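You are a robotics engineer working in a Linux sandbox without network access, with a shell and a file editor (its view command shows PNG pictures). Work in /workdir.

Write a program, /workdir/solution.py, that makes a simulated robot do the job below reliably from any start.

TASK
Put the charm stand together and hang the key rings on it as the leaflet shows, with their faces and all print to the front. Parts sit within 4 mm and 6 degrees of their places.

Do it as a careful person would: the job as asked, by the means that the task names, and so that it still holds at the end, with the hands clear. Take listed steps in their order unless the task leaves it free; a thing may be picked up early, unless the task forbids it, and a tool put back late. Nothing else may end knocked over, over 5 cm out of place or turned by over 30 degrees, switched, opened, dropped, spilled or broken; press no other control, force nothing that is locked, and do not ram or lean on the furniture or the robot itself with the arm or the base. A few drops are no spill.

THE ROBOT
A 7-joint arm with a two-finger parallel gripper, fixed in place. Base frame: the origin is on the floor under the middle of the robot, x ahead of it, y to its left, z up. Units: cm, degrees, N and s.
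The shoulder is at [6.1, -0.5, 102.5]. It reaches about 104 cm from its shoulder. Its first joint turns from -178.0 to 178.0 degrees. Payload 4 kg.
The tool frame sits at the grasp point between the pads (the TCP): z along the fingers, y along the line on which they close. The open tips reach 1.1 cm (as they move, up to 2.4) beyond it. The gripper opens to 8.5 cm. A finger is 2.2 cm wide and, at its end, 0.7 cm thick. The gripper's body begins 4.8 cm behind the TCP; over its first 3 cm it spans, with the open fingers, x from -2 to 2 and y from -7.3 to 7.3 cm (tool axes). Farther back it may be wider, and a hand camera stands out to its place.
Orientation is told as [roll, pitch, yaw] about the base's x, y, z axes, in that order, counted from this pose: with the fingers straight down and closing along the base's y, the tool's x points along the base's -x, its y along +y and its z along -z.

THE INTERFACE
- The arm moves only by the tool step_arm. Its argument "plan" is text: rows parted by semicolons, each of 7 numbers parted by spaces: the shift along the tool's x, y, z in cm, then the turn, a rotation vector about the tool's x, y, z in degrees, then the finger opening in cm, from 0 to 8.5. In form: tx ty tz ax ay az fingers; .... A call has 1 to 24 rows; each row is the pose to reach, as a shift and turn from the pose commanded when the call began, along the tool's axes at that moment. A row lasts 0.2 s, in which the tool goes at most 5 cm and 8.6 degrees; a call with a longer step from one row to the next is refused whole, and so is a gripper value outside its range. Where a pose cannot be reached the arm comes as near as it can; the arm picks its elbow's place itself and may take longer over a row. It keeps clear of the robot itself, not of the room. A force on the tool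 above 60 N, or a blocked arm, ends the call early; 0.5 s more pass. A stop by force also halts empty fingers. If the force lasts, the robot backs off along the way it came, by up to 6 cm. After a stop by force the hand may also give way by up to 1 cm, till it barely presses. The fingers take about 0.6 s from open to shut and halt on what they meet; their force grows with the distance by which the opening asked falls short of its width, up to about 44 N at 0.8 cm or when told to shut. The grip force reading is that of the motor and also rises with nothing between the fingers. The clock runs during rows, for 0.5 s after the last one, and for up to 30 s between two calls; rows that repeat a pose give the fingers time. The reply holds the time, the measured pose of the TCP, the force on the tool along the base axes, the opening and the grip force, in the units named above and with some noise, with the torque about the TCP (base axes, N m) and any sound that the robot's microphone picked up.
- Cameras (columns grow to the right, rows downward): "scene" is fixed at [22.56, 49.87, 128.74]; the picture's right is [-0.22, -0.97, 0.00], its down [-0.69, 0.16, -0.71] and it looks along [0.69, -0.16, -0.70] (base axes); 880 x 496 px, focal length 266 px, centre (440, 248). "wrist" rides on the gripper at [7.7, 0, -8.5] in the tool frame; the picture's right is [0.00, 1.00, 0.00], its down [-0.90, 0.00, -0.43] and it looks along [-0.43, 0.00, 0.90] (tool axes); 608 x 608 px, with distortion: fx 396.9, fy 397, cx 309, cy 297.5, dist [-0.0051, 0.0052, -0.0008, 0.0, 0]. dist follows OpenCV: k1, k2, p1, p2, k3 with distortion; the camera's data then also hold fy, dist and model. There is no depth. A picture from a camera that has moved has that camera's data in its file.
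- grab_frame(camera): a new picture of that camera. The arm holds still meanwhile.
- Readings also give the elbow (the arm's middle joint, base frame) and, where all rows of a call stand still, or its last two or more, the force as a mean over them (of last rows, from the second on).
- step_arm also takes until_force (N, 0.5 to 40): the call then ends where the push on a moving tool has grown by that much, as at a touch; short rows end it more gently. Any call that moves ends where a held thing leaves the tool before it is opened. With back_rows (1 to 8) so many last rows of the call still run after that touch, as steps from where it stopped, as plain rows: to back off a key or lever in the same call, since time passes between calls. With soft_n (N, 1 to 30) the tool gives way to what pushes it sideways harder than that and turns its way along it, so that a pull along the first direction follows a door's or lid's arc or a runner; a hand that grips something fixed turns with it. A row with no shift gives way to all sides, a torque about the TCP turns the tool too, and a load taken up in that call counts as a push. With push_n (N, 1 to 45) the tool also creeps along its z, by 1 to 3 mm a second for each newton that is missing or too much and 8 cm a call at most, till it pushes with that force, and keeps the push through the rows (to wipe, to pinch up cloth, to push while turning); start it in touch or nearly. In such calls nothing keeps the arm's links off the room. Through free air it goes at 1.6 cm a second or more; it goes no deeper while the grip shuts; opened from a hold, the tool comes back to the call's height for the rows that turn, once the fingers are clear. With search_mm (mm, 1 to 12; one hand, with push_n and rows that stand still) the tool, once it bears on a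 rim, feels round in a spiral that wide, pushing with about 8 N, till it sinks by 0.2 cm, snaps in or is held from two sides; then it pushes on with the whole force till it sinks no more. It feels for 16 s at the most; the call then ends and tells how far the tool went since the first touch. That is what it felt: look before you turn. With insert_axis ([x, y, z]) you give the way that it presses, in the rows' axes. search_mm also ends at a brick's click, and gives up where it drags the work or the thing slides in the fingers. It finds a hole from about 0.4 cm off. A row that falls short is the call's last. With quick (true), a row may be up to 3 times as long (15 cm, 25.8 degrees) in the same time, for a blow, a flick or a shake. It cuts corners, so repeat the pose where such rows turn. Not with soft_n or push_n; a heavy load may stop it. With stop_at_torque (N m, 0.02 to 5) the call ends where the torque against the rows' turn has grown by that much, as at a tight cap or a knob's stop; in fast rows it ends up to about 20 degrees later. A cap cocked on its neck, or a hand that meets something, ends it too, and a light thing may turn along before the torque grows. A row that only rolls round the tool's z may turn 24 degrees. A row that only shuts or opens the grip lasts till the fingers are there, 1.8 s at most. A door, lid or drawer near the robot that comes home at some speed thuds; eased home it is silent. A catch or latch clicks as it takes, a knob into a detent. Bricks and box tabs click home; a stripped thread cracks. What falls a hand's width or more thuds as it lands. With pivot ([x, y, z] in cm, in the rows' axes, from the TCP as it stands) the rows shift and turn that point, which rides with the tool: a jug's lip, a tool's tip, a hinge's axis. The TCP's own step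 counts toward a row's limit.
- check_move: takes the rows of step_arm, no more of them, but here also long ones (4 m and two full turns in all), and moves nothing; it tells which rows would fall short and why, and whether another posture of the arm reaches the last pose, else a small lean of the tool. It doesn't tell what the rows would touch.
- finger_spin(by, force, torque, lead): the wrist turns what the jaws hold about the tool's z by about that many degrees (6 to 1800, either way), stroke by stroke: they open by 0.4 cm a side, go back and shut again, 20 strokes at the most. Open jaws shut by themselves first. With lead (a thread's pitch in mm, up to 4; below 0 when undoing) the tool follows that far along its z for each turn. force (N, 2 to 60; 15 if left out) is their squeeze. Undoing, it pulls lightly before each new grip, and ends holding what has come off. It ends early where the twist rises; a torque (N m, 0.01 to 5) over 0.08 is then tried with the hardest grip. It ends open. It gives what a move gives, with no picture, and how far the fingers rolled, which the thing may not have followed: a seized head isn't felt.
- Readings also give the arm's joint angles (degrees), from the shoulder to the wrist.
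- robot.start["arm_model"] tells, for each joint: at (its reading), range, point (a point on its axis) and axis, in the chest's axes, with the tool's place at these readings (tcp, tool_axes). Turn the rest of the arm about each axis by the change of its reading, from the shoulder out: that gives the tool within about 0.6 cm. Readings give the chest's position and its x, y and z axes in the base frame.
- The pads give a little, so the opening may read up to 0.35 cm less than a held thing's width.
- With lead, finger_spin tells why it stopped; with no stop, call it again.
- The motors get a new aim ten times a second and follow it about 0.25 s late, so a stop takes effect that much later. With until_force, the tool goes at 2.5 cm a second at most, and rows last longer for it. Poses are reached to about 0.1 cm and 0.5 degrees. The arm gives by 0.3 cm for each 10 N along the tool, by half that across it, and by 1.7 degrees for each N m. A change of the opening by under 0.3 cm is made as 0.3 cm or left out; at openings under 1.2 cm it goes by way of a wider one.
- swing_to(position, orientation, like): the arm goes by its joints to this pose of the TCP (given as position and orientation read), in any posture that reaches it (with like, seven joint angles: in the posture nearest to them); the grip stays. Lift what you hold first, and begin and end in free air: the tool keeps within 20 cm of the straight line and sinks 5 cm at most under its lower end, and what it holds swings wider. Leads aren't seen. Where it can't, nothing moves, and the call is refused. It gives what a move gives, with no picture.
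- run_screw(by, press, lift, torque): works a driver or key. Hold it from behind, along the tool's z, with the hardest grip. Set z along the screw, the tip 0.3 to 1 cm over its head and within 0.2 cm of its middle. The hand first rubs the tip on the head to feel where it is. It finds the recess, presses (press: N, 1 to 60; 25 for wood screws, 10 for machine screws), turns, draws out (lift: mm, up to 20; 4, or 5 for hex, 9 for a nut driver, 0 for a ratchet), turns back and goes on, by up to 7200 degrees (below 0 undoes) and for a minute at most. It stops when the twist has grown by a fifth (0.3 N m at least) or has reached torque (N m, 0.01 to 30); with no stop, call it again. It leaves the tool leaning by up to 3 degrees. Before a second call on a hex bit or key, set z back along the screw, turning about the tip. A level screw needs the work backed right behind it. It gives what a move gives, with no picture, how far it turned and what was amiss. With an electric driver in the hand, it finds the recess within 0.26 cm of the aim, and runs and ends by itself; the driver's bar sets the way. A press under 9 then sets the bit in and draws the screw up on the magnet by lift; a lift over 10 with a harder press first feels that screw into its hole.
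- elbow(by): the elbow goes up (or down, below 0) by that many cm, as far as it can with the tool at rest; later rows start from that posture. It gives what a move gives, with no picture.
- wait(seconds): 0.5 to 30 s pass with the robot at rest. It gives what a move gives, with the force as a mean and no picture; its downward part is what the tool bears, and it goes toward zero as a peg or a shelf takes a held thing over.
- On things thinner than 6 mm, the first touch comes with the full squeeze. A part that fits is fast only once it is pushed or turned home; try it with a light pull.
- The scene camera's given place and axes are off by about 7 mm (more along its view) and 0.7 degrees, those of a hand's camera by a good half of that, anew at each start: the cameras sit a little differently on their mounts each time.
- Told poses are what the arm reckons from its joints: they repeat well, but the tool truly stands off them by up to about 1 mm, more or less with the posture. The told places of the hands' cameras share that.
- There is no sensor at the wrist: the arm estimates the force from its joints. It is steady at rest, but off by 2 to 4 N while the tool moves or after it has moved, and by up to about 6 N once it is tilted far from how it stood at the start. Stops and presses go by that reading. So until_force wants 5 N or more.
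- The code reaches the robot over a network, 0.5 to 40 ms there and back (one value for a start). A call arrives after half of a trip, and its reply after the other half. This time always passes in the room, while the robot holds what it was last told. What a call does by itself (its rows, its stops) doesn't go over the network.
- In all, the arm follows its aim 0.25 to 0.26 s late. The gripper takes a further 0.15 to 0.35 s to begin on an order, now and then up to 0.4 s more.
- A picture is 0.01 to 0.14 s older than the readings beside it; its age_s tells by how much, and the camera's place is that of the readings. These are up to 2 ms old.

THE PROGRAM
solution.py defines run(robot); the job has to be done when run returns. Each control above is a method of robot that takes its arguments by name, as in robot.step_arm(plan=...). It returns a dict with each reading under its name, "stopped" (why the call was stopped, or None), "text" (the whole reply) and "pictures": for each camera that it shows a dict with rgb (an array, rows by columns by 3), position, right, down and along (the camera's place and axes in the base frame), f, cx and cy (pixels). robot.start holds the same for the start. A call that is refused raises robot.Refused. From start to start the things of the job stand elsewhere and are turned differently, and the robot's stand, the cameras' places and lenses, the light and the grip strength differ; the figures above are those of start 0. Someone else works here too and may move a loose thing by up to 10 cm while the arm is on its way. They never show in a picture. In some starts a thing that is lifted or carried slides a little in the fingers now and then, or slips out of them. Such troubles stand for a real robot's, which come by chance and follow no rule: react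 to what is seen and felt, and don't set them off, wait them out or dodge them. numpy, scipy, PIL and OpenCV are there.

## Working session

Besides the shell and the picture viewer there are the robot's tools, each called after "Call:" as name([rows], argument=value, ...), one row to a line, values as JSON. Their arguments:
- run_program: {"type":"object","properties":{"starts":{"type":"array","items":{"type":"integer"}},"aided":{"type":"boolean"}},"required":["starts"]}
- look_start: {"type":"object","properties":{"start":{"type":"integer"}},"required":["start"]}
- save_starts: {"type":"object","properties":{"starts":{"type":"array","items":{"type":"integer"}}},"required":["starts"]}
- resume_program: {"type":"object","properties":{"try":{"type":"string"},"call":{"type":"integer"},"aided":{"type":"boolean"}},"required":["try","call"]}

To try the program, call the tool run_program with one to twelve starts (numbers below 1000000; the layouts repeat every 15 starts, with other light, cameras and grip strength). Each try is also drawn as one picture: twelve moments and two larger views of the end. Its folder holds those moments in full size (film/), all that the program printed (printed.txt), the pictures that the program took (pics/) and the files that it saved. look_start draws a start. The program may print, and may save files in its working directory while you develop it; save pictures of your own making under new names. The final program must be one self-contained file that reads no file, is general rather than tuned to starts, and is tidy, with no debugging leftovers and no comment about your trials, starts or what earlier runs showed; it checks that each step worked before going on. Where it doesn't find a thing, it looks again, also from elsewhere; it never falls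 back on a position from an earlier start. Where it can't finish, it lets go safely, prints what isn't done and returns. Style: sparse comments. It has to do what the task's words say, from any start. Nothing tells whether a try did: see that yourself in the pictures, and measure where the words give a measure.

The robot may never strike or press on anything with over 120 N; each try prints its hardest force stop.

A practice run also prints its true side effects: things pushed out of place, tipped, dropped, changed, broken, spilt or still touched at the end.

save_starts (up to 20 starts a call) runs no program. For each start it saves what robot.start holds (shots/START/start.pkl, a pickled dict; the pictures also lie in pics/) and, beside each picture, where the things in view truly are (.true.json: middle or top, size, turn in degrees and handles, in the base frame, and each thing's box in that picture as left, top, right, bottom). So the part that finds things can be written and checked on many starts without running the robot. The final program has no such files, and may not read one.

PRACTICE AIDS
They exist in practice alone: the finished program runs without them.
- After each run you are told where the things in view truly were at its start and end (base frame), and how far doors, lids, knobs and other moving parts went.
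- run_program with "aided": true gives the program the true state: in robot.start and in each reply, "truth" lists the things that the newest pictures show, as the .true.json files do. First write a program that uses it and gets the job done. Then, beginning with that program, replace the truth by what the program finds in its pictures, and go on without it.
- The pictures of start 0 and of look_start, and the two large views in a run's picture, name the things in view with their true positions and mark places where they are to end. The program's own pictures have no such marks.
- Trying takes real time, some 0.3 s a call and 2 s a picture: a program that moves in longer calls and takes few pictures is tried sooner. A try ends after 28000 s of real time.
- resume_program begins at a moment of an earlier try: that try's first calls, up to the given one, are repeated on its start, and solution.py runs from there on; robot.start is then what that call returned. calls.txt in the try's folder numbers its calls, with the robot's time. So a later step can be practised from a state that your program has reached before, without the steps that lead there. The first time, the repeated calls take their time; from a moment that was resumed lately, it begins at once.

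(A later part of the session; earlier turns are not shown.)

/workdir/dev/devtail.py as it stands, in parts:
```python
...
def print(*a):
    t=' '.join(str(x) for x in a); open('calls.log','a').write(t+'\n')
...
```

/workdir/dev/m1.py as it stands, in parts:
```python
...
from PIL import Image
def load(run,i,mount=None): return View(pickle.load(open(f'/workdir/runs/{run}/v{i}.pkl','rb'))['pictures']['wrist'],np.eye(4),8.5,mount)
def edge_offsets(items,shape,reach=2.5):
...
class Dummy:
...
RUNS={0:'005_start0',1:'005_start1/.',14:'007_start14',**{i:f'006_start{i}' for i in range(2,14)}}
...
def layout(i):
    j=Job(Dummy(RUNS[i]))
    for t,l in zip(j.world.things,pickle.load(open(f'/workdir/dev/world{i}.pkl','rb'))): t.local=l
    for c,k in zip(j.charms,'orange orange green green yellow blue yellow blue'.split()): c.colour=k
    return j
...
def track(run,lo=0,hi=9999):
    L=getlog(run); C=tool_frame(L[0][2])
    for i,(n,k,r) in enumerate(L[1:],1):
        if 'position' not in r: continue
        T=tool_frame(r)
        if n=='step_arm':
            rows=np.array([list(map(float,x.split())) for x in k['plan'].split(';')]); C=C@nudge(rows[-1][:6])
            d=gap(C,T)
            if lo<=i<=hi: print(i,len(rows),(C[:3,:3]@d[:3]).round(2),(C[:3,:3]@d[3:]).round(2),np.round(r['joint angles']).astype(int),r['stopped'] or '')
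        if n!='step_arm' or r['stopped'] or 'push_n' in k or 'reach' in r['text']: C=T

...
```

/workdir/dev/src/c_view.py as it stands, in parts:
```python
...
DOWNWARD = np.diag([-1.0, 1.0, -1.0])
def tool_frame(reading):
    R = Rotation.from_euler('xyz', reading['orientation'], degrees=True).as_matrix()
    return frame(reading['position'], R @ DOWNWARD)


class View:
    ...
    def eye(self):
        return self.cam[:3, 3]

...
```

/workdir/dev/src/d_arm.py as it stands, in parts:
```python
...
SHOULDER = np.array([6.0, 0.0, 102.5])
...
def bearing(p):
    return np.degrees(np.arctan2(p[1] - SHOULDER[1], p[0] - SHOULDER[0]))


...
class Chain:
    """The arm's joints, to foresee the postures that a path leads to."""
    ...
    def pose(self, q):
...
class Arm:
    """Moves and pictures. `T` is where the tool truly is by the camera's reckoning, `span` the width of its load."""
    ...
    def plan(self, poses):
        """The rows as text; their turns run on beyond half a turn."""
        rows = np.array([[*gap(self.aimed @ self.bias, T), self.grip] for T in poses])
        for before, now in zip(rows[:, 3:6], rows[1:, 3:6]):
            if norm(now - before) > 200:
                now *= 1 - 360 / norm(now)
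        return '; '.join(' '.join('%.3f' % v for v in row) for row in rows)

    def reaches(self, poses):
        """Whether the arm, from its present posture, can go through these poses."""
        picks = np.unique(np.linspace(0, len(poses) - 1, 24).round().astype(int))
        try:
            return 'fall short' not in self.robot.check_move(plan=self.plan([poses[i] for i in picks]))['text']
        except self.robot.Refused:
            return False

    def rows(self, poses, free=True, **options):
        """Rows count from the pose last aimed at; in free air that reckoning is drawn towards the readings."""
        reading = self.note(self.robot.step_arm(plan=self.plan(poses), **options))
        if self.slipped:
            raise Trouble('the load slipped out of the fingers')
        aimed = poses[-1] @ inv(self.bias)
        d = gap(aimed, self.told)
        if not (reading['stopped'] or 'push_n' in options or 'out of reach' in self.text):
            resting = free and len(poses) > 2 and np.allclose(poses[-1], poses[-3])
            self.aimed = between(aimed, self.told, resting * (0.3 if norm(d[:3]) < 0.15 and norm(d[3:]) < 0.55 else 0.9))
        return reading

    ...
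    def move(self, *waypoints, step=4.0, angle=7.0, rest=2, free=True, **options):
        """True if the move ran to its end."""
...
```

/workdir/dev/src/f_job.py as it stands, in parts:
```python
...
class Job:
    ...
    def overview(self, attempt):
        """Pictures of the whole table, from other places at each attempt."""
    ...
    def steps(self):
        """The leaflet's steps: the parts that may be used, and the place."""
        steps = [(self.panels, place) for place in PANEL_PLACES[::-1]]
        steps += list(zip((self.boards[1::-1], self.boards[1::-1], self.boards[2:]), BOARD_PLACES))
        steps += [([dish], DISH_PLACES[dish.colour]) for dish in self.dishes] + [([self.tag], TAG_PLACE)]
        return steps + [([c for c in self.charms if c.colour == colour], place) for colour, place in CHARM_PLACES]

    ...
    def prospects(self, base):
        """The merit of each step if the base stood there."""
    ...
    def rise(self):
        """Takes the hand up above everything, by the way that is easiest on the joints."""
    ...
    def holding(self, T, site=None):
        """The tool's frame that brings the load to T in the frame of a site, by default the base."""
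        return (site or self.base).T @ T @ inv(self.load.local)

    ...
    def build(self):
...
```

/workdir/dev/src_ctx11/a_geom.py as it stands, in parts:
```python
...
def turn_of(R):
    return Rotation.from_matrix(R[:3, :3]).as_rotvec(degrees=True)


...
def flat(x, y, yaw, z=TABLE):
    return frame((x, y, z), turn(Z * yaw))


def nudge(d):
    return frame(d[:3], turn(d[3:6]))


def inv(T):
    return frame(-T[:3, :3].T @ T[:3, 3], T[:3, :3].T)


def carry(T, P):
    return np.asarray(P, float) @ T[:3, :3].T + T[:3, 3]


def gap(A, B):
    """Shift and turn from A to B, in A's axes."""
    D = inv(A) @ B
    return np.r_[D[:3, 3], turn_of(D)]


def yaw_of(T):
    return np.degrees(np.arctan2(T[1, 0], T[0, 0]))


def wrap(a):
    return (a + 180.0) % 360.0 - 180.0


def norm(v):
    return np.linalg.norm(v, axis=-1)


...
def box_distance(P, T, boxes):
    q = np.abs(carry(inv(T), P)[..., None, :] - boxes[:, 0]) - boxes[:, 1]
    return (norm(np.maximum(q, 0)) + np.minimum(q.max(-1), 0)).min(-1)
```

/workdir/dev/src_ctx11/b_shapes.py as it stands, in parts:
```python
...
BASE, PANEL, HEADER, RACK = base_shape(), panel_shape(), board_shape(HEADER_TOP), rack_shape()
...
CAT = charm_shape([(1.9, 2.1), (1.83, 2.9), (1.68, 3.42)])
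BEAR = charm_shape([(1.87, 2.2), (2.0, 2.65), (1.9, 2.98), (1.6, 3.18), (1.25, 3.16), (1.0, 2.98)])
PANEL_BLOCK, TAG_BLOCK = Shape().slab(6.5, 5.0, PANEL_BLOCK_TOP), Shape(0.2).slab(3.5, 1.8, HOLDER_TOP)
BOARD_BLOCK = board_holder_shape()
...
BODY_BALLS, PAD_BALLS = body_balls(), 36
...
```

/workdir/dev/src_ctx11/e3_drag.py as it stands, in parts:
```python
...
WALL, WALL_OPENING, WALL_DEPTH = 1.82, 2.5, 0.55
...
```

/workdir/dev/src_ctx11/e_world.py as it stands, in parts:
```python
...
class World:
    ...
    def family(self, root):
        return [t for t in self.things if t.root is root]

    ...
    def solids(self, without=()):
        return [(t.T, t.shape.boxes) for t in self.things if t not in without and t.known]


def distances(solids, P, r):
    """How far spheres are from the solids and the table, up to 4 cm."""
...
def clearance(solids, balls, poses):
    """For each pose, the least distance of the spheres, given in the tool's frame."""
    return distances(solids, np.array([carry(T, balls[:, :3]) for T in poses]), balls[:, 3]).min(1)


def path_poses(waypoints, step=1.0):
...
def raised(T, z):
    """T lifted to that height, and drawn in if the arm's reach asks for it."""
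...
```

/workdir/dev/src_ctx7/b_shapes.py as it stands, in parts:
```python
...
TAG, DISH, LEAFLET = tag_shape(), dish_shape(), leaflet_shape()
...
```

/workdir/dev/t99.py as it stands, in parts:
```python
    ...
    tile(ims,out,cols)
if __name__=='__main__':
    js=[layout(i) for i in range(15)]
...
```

View /workdir/pics/a.png

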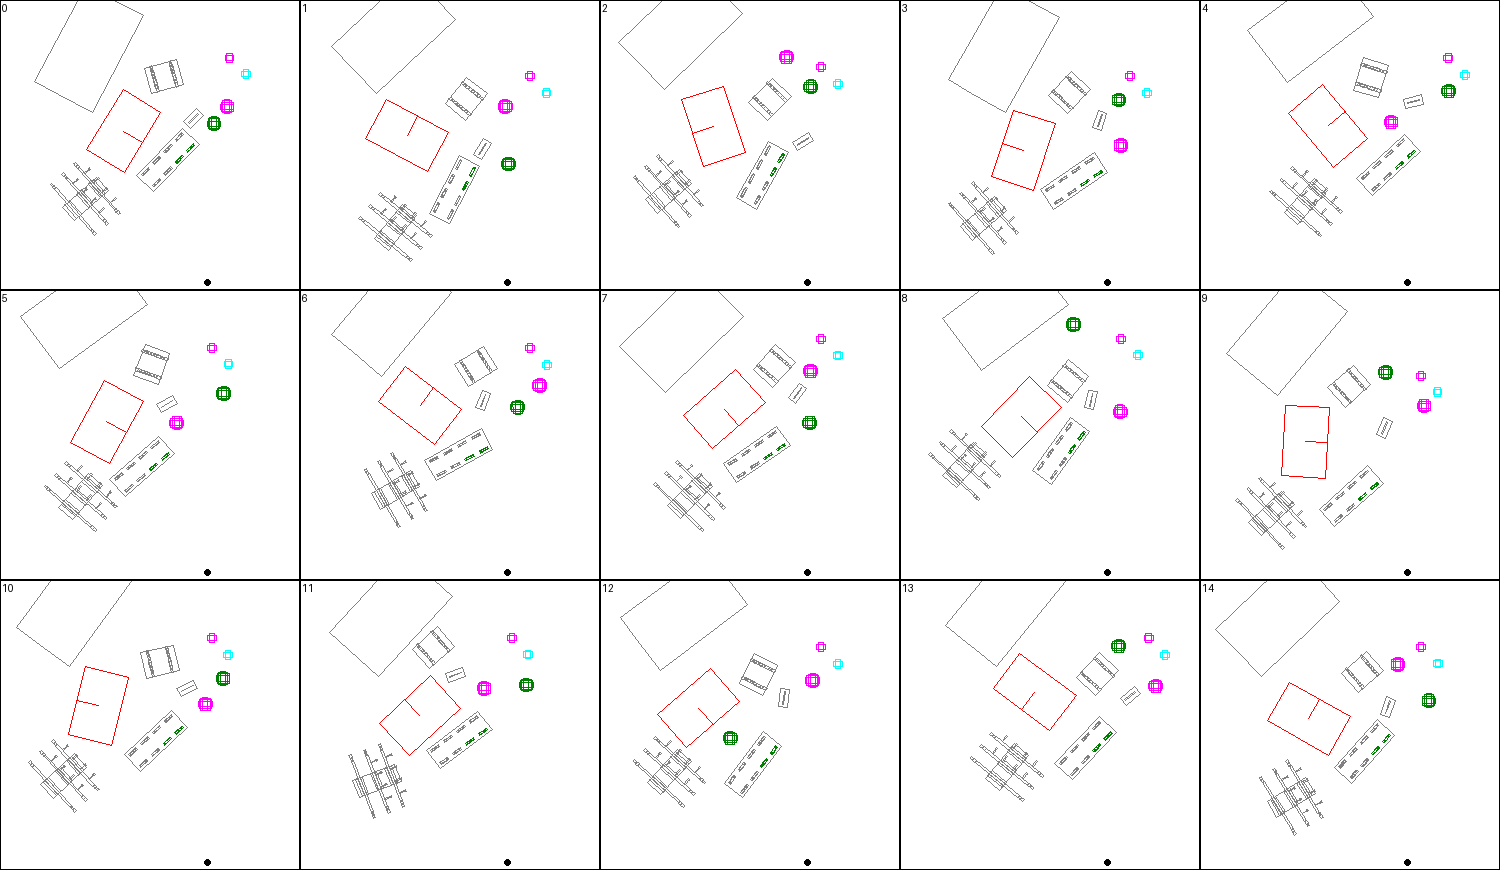

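```bash
cd /workdir/dev; export OMP_NUM_THREADS=1; cat > synth.py <<'E'
# offline kinematic run of the job on made-up layouts: python3 synth.py from to [-v]
from m1 import *
import m1,copy,traceback,io,contextlib
START=Dummy(RUNS[0]).start; START={k:v for k,v in START.items() if k not in('pictures','truth')}
W=[[t.local for t in layout(i).world.things] for i in range(15)]
class Fake:
    class Refused(Exception): pass
    def __init__(s):
        s.start=START; s.ch=Chain(START); s.q=np.array(START['joint angles'],float); s.cmd=s.ch.pose(s.q)[0]; s.w=8.5; s.notes=[]; s.calls=0
    def ik(s,q,goal,n=3):
        for _ in range(n):
            T,points,axes=s.ch.pose(q); J=np.r_[np.cross(axes,T[:3,3]-points).T/100,axes.T]
            e=np.r_[(goal[:3,3]-T[:3,3])/100,np.radians(turn_of(goal[:3,:3]@T[:3,:3].T))]
            if norm(e)<3e-4: break
            for _ in range(3):
                d=np.degrees(J.T@np.linalg.solve(J@J.T+1e-4*np.eye(6),e)); d*=min(1,15/np.abs(d).max())
                bad=((q+d<s.ch.range[:,0])&(q<=s.ch.range[:,0]+1e-6))|((q+d>s.ch.range[:,1])&(q>=s.ch.range[:,1]-1e-6))
                if not bad.any(): break
                J=J*~bad
            q=np.clip(q+d,*s.ch.range.T)
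        return q
    def run(s,plan,fine):
        q,last,short=s.q,s.cmd,False
        for r in plan.split('; '):
            r=np.array(r.split(),float); G=s.cmd@nudge(r[:6])
            for T in (path_poses([last,G],4)[1:] if fine else [G]): q=s.ik(q,T,4)
            last=G; d=gap(s.ch.pose(q)[0],G)
            if norm(d[:3])>0.4 or norm(d[3:])>2: short=True
            if not fine:
                T,pts,_=s.ch.pose(q); s.track(T,pts)
        return q,last,short,r[6]
    def track(s,T,pts):
        j=s.job; arm=np.array([pts[3]*t+pts[5]*(1-t) for t in np.linspace(0,1,8)]); sol=j.world.solids([j.load])
        c=min(distances(sol,arm,5.0).min(),clearance(sol,BODY_BALLS,[T])[0])
        if c<s.low[0]: s.low=(c,j.k)
    low=(9,0)
    def reading(s,text=''):
        T=s.ch.pose(s.q)[0]
        return dict(position=T[:3,3],orientation=Rotation.from_matrix(T[:3,:3]@DOWNWARD).as_euler('xyz',degrees=True),width=s.w,text=text,stopped=None,**{'joint angles':s.q})
    def step_arm(s,plan,**o):
        s.calls+=1; s.q,s.cmd,short,w=s.run(plan,False); s.w=w if w>0 else s.job.expect
        if short: s.cmd=s.ch.pose(s.q)[0]; s.notes.append('short@%d'%s.job.k)
        return s.reading('out of reach' if short else '')
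    def check_move(s,plan): return dict(text='fall short' if s.run(plan,True)[2] else 'ok')
    def swing_to(s,position,orientation,like):
        G=tool_frame(dict(position=position,orientation=orientation)); q=s.ik(np.clip(np.array(like),*s.ch.range.T),G,30); d=gap(s.ch.pose(q)[0],G)
        if norm(d[:3])>.4 or norm(d[3:])>2: raise s.Refused()
        s.q,s.cmd=q,G; return s.reading()
def spacing(a,b):
    pts=lambda t:np.concatenate([carry(t.T,np.r_[t.shape.outline,t.shape.P[::3]])])
    return min(box_distance(pts(a),b.T,b.shape.boxes).min(),box_distance(pts(b),a.T,a.shape.boxes).min())
def make(j,seed):
    rng=np.random.default_rng(seed); th=j.world.things; L=th.index(j.leaflet); src=W[rng.integers(15)]
    flatten=lambda T:flat(*T[:2,3],yaw_of(T))
    G=flat(*rng.uniform(-2,2,2),rng.uniform(-2,2),0)
    while True:
        for t in th:
            if t.parent is None: t.local=None
        for t in [j.leaflet,*j.pots]: t.local=G@src[th.index(t)]
        ok=True
        for t in j.sites+j.dishes:
            for _ in range(60):
                o=W[rng.integers(15)]; T=G@flatten(src[L])@inv(flatten(o[L]))@flatten(o[th.index(t)])
                k=6 if t in j.dishes else 1.5
                T=T@flat(*rng.uniform(-k,k,2),rng.uniform(-180,180) if t is j.base else rng.uniform(-6,6),0); t.local=T
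                if t in j.dishes: t.local=flat(*T[:2,3],0)
                r=norm(T[:2,3]-SHOULDER[:2])
                if not {BASE:57,PANEL_BLOCK:70,BOARD_BLOCK:46,TAG_BLOCK:50,RACK:35,DISH:45}[t.shape]<r<{BASE:75,PANEL_BLOCK:87,BOARD_BLOCK:70,TAG_BLOCK:77,RACK:53,DISH:96}[t.shape]: continue
                mine=j.world.family(t)
                if all(spacing(a,b)>1.5 for a in mine for b in th if b.known and b not in mine and norm(a.T[:2,3]-b.T[:2,3])<a.shape.radius+b.shape.radius+8): break
            else: ok=False; break
        if ok: break
    for c,k in zip(j.charms,'orange orange green green yellow blue yellow blue'.split()): c.colour=k; c.shape=BEAR if k in('yellow','blue') else CAT
class Sim(Job):
    k=-1; expect=WALL
    def survey(s):
        s.arm.move(raised(s.arm.T,116)); s.overview(0)
    def look(s,root): return None
    def examine(s,part,views): return True
    def check(s,part,view): pass
    def look_at_load(s,view): pass
    def grip(s,part,way): s.expect=way.width; Job.grip(s,part,way)
    def assemble(s,parts,place):
        s.k=[i for i,(_,p) in enumerate(s.steps()) if p is place][0]; Job.assemble(s,parts,place)
    def slide(s,g,path): s.slides+=1; Job.slide(s,g,path)
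    def lower(s,part,way): s.arm.move(*[s.holding(T) for T in way.path[2:]],step=1); return True
    def locate(s,part): part.lost,part.hints=False,[]
    def turn_base(s):
        Job.turn_base(s); s.merits=s.prospects(s.base.T)
Arm.picture=lambda s:None
def job(seed):
    r=Fake(); j=Sim(r); r.job=j; j.slides=0; j.merits=np.zeros(16); j.label=seed
    if seed<15:
        for t,T in zip(j.world.things,W[seed]): t.local=T
        for c,k in zip(j.charms,'orange orange green green yellow blue yellow blue'.split()): c.colour=k; c.shape=BEAR if k in('yellow','blue') else CAT
    else: make(j,seed)
    return j
if __name__=='__main__':
    seeds=range(int(sys.argv[1]),int(sys.argv[2])) if sys.argv[2].isdigit() else eval(sys.argv[1]+',')
    for seed in seeds:
        j=job(seed); r=j.arm.robot; t0=time.time(); out=io.StringIO()
        if '-v' in sys.argv: m1.debug=print
        with contextlib.redirect_stdout(sys.stdout if '-v' in sys.argv else out):
            try: j.build(); j.rise()
            except Exception as e: print('EXC',repr(e),traceback.format_exc()[-300:] if not isinstance(e,Trouble) else '')
        n=sum(p.place is not None for p in j.parts); tr=list(dict.fromkeys(out.getvalue().split('\n')[:-1]))
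        bad=n<16 or tr or r.notes or j.merits.min()<0 or r.low[0]<0
        print(seed,'BAD' if bad else 'ok',n,'slides',j.slides,'merit %.2f@%d'%(j.merits.min(),j.merits.argmin()),'low %.1f@%d'%r.low,'skew %.0f'%wrap(yaw_of(j.base.T)+90-bearing(j.base.T[:3,3])),list(dict.fromkeys(r.notes))[:4],tr[:3],'%.0fs'%(time.time()-t0),flush=True)
E
(timeout 550 python3 synth.py 0 5 > /tmp/s0.txt 2>&1 &); timeout 550 python3 synth.py 15 20 > /tmp/s1.txt 2>&1; sleep 10; cut -c1-260 /tmp/s0.txt /tmp/s1.txt | head -30
```

```text
0 ok 16 slides 0 merit 0.26@10 low 1.3@10 skew 29 [] [] 39s
1 ok 16 slides 1 merit 0.11@10 low 0.4@8 skew 41 [] [] 47s
2 ok 16 slides 1 merit 0.18@10 low 1.1@10 skew 36 [] [] 48s
3 ok 16 slides 2 merit 0.00@8 low 0.4@11 skew 38 [] [] 77s
4 ok 16 slides 1 merit 0.02@1 low 1.3@10 skew 42 [] [] 45s
15 ok 16 slides 2 merit 0.26@10 low 1.3@10 skew 41 [] [] 59s
16 ok 16 slides 2 merit 0.18@10 low 0.4@8 skew 39 [] [] 59s
17 ok 16 slides 1 merit 0.11@10 low 0.4@8 skew 37 [] [] 52s
18 BAD 1 slides 1 merit -0.88@1 low 1.4@0 skew 38 [] ['Trouble: the side panel is where the hand cannot take it.'] 30s
19 BAD 1 slides 3 merit -3.46@1 low 2.2@0 skew 43 [] ['Trouble: the side panel is where the hand cannot take it.'] 47s
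```

```bash
cd /workdir && wc -l dev/src/* && cat dev/synth.py
```

```text
   194 dev/src/a_geom.py
   208 dev/src/b_shapes.py
   170 dev/src/c2_find.py
   212 dev/src/c3_fallen.py
   171 dev/src/c_view.py
   189 dev/src/d_arm.py
   215 dev/src/e2_ways.py
   104 dev/src/e3_drag.py
   146 dev/src/e_world.py
   657 dev/src/f_job.py
  2266 total
# offline kinematic run of the job on made-up layouts: python3 synth.py from to [-v]
from m1 import *
import m1,copy,traceback,io,contextlib
START=Dummy(RUNS[0]).start; START={k:v for k,v in START.items() if k not in('pictures','truth')}
W=[[t.local for t in layout(i).world.things] for i in range(15)]
class Fake:
    class Refused(Exception): pass
    def __init__(s):
        s.start=START; s.ch=Chain(START); s.q=np.array(START['joint angles'],float); s.cmd=s.ch.pose(s.q)[0]; s.w=8.5; s.notes=[]; s.calls=0
    def ik(s,q,goal,n=3):
        for _ in range(n):
            T,points,axes=s.ch.pose(q); J=np.r_[np.cross(axes,T[:3,3]-points).T/100,axes.T]
            e=np.r_[(goal[:3,3]-T[:3,3])/100,np.radians(turn_of(goal[:3,:3]@T[:3,:3].T))]
            if norm(e)<3e-4: break
            for _ in range(3):
                d=np.degrees(J.T@np.linalg.solve(J@J.T+1e-4*np.eye(6),e)); d*=min(1,15/np.abs(d).max())
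                bad=((q+d<s.ch.range[:,0])&(q<=s.ch.range[:,0]+1e-6))|((q+d>s.ch.range[:,1])&(q>=s.ch.range[:,1]-1e-6))
                if not bad.any(): break
                J=J*~bad
            q=np.clip(q+d,*s.ch.range.T)
        return q
    def run(s,plan,fine):
        q,last,short=s.q,s.cmd,False
        for r in plan.split('; '):
            r=np.array(r.split(),float); G=s.cmd@nudge(r[:6])
            for T in (path_poses([last,G],4)[1:] if fine else [G]): q=s.ik(q,T,4)
            last=G; d=gap(s.ch.pose(q)[0],G)
            if norm(d[:3])>0.4 or norm(d[3:])>2: short=True
            if not fine:
                T,pts,_=s.ch.pose(q); s.track(T,pts)
        return q,last,short,r[6]
    def track(s,T,pts):
        j=s.job; arm=np.array([pts[3]*t+pts[5]*(1-t) for t in np.linspace(0,1,8)]); sol=j.world.solids([j.load])
        c=min(distances(sol,arm,5.0).min(),clearance(sol,BODY_BALLS,[T])[0])
        if c<s.low[0]: s.low=(c,j.k)
    low=(9,0)
    def reading(s,text=''):
        T=s.ch.pose(s.q)[0]
        return dict(position=T[:3,3],orientation=Rotation.from_matrix(T[:3,:3]@DOWNWARD).as_euler('xyz',degrees=True),width=s.w,text=text,stopped=None,**{'joint angles':s.q})
    def step_arm(s,plan,**o):
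        s.calls+=1; s.q,s.cmd,short,w=s.run(plan,False); s.w=w if w>0 else s.job.expect
        if short: s.cmd=s.ch.pose(s.q)[0]; s.notes.append('short@%d'%s.job.k)
        return s.reading('out of reach' if short else '')
    def check_move(s,plan): return dict(text='fall short' if s.run(plan,True)[2] else 'ok')
    def swing_to(s,position,orientation,like):
        G=tool_frame(dict(position=position,orientation=orientation)); q=s.ik(np.clip(np.array(like),*s.ch.range.T),G,30); d=gap(s.ch.pose(q)[0],G)
        if norm(d[:3])>.4 or norm(d[3:])>2: raise s.Refused()
        s.q,s.cmd=q,G; return s.reading()
def spacing(a,b):
    pts=lambda t:np.concatenate([carry(t.T,np.r_[t.shape.outline,t.shape.P[::3]])])
    return min(box_distance(pts(a),b.T,b.shape.boxes).min(),box_distance(pts(b),a.T,a.shape.boxes).min())
def make(j,seed):
    rng=np.random.default_rng(seed); th=j.world.things; L=th.index(j.leaflet); src=W[rng.integers(15)]
    flatten=lambda T:flat(*T[:2,3],yaw_of(T))
    G=flat(*rng.uniform(-2,2,2),rng.uniform(-2,2),0)
    while True:
        for t in th:
            if t.parent is None: t.local=None
        for t in [j.leaflet,*j.pots]: t.local=G@src[th.index(t)]
        ok=True
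        for t in j.sites+j.dishes:
            for _ in range(60):
                o=W[rng.integers(15)]; T=G@flatten(src[L])@inv(flatten(o[L]))@flatten(o[th.index(t)])
                k=6 if t in j.dishes else 1.5
                T=T@flat(*rng.uniform(-k,k,2),rng.uniform(-180,180) if t is j.base else rng.uniform(-6,6),0); t.local=T
                if t in j.dishes: t.local=flat(*T[:2,3],0)
                r=norm(T[:2,3]-SHOULDER[:2])
                if not {BASE:57,PANEL_BLOCK:70,BOARD_BLOCK:46,TAG_BLOCK:50,RACK:35,DISH:45}[t.shape]<r<{BASE:75,PANEL_BLOCK:87,BOARD_BLOCK:70,TAG_BLOCK:77,RACK:53,DISH:96}[t.shape]: continue
                mine=j.world.family(t)
                if all(spacing(a,b)>1.5 for a in mine for b in th if b.known and b not in mine and norm(a.T[:2,3]-b.T[:2,3])<a.shape.radius+b.shape.radius+8): break
            else: ok=False; break
        if ok: break
    for c,k in zip(j.charms,'orange orange green green yellow blue yellow blue'.split()): c.colour=k; c.shape=BEAR if k in('yellow','blue') else CAT
class Sim(Job):
    k=-1; expect=WALL
    def survey(s):
        s.arm.move(raised(s.arm.T,116)); s.overview(0)
    def look(s,root): return None
    def examine(s,part,views): return True
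    def check(s,part,view): pass
    def look_at_load(s,view): pass
    def grip(s,part,way): s.expect=way.width; Job.grip(s,part,way)
    def assemble(s,parts,place):
        s.k=[i for i,(_,p) in enumerate(s.steps()) if p is place][0]; Job.assemble(s,parts,place)
    def slide(s,g,path): s.slides+=1; Job.slide(s,g,path)
    def lower(s,part,way): s.arm.move(*[s.holding(T) for T in way.path[2:]],step=1); return True
    def locate(s,part): part.lost,part.hints=False,[]
    def turn_base(s):
        Job.turn_base(s); s.merits=s.prospects(s.base.T)
Arm.picture=lambda s:None
def job(seed):
    r=Fake(); j=Sim(r); r.job=j; j.slides=0; j.merits=np.zeros(16); j.label=seed
    if seed<15:
        for t,T in zip(j.world.things,W[seed]): t.local=T
        for c,k in zip(j.charms,'orange orange green green yellow blue yellow blue'.split()): c.colour=k; c.shape=BEAR if k in('yellow','blue') else CAT
    else: make(j,seed)
    return j
if __name__=='__main__':
    seeds=range(int(sys.argv[1]),int(sys.argv[2])) if sys.argv[2].isdigit() else eval(sys.argv[1]+',')
    for seed in seeds:
        j=job(seed); r=j.arm.robot; t0=time.time(); out=io.StringIO()
        if '-v' in sys.argv: m1.debug=print
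        with contextlib.redirect_stdout(sys.stdout if '-v' in sys.argv else out):
            try: j.build(); j.rise()
            except Exception as e: print('EXC',repr(e),traceback.format_exc()[-300:] if not isinstance(e,Trouble) else '')
        n=sum(p.place is not None for p in j.parts); tr=list(dict.fromkeys(out.getvalue().split('\n')[:-1]))
        bad=n<16 or tr or r.notes or j.merits.min()<0 or r.low[0]<0
        print(seed,'BAD' if bad else 'ok',n,'slides',j.slides,'merit %.2f@%d'%(j.merits.min(),j.merits.argmin()),'low %.1f@%d'%r.low,'skew %.0f'%wrap(yaw_of(j.base.T)+90-bearing(j.base.T[:3,3])),list(dict.fromkeys(r.notes))[:4],tr[:3],'%.0fs'%(time.time()-t0),flush=True)
```

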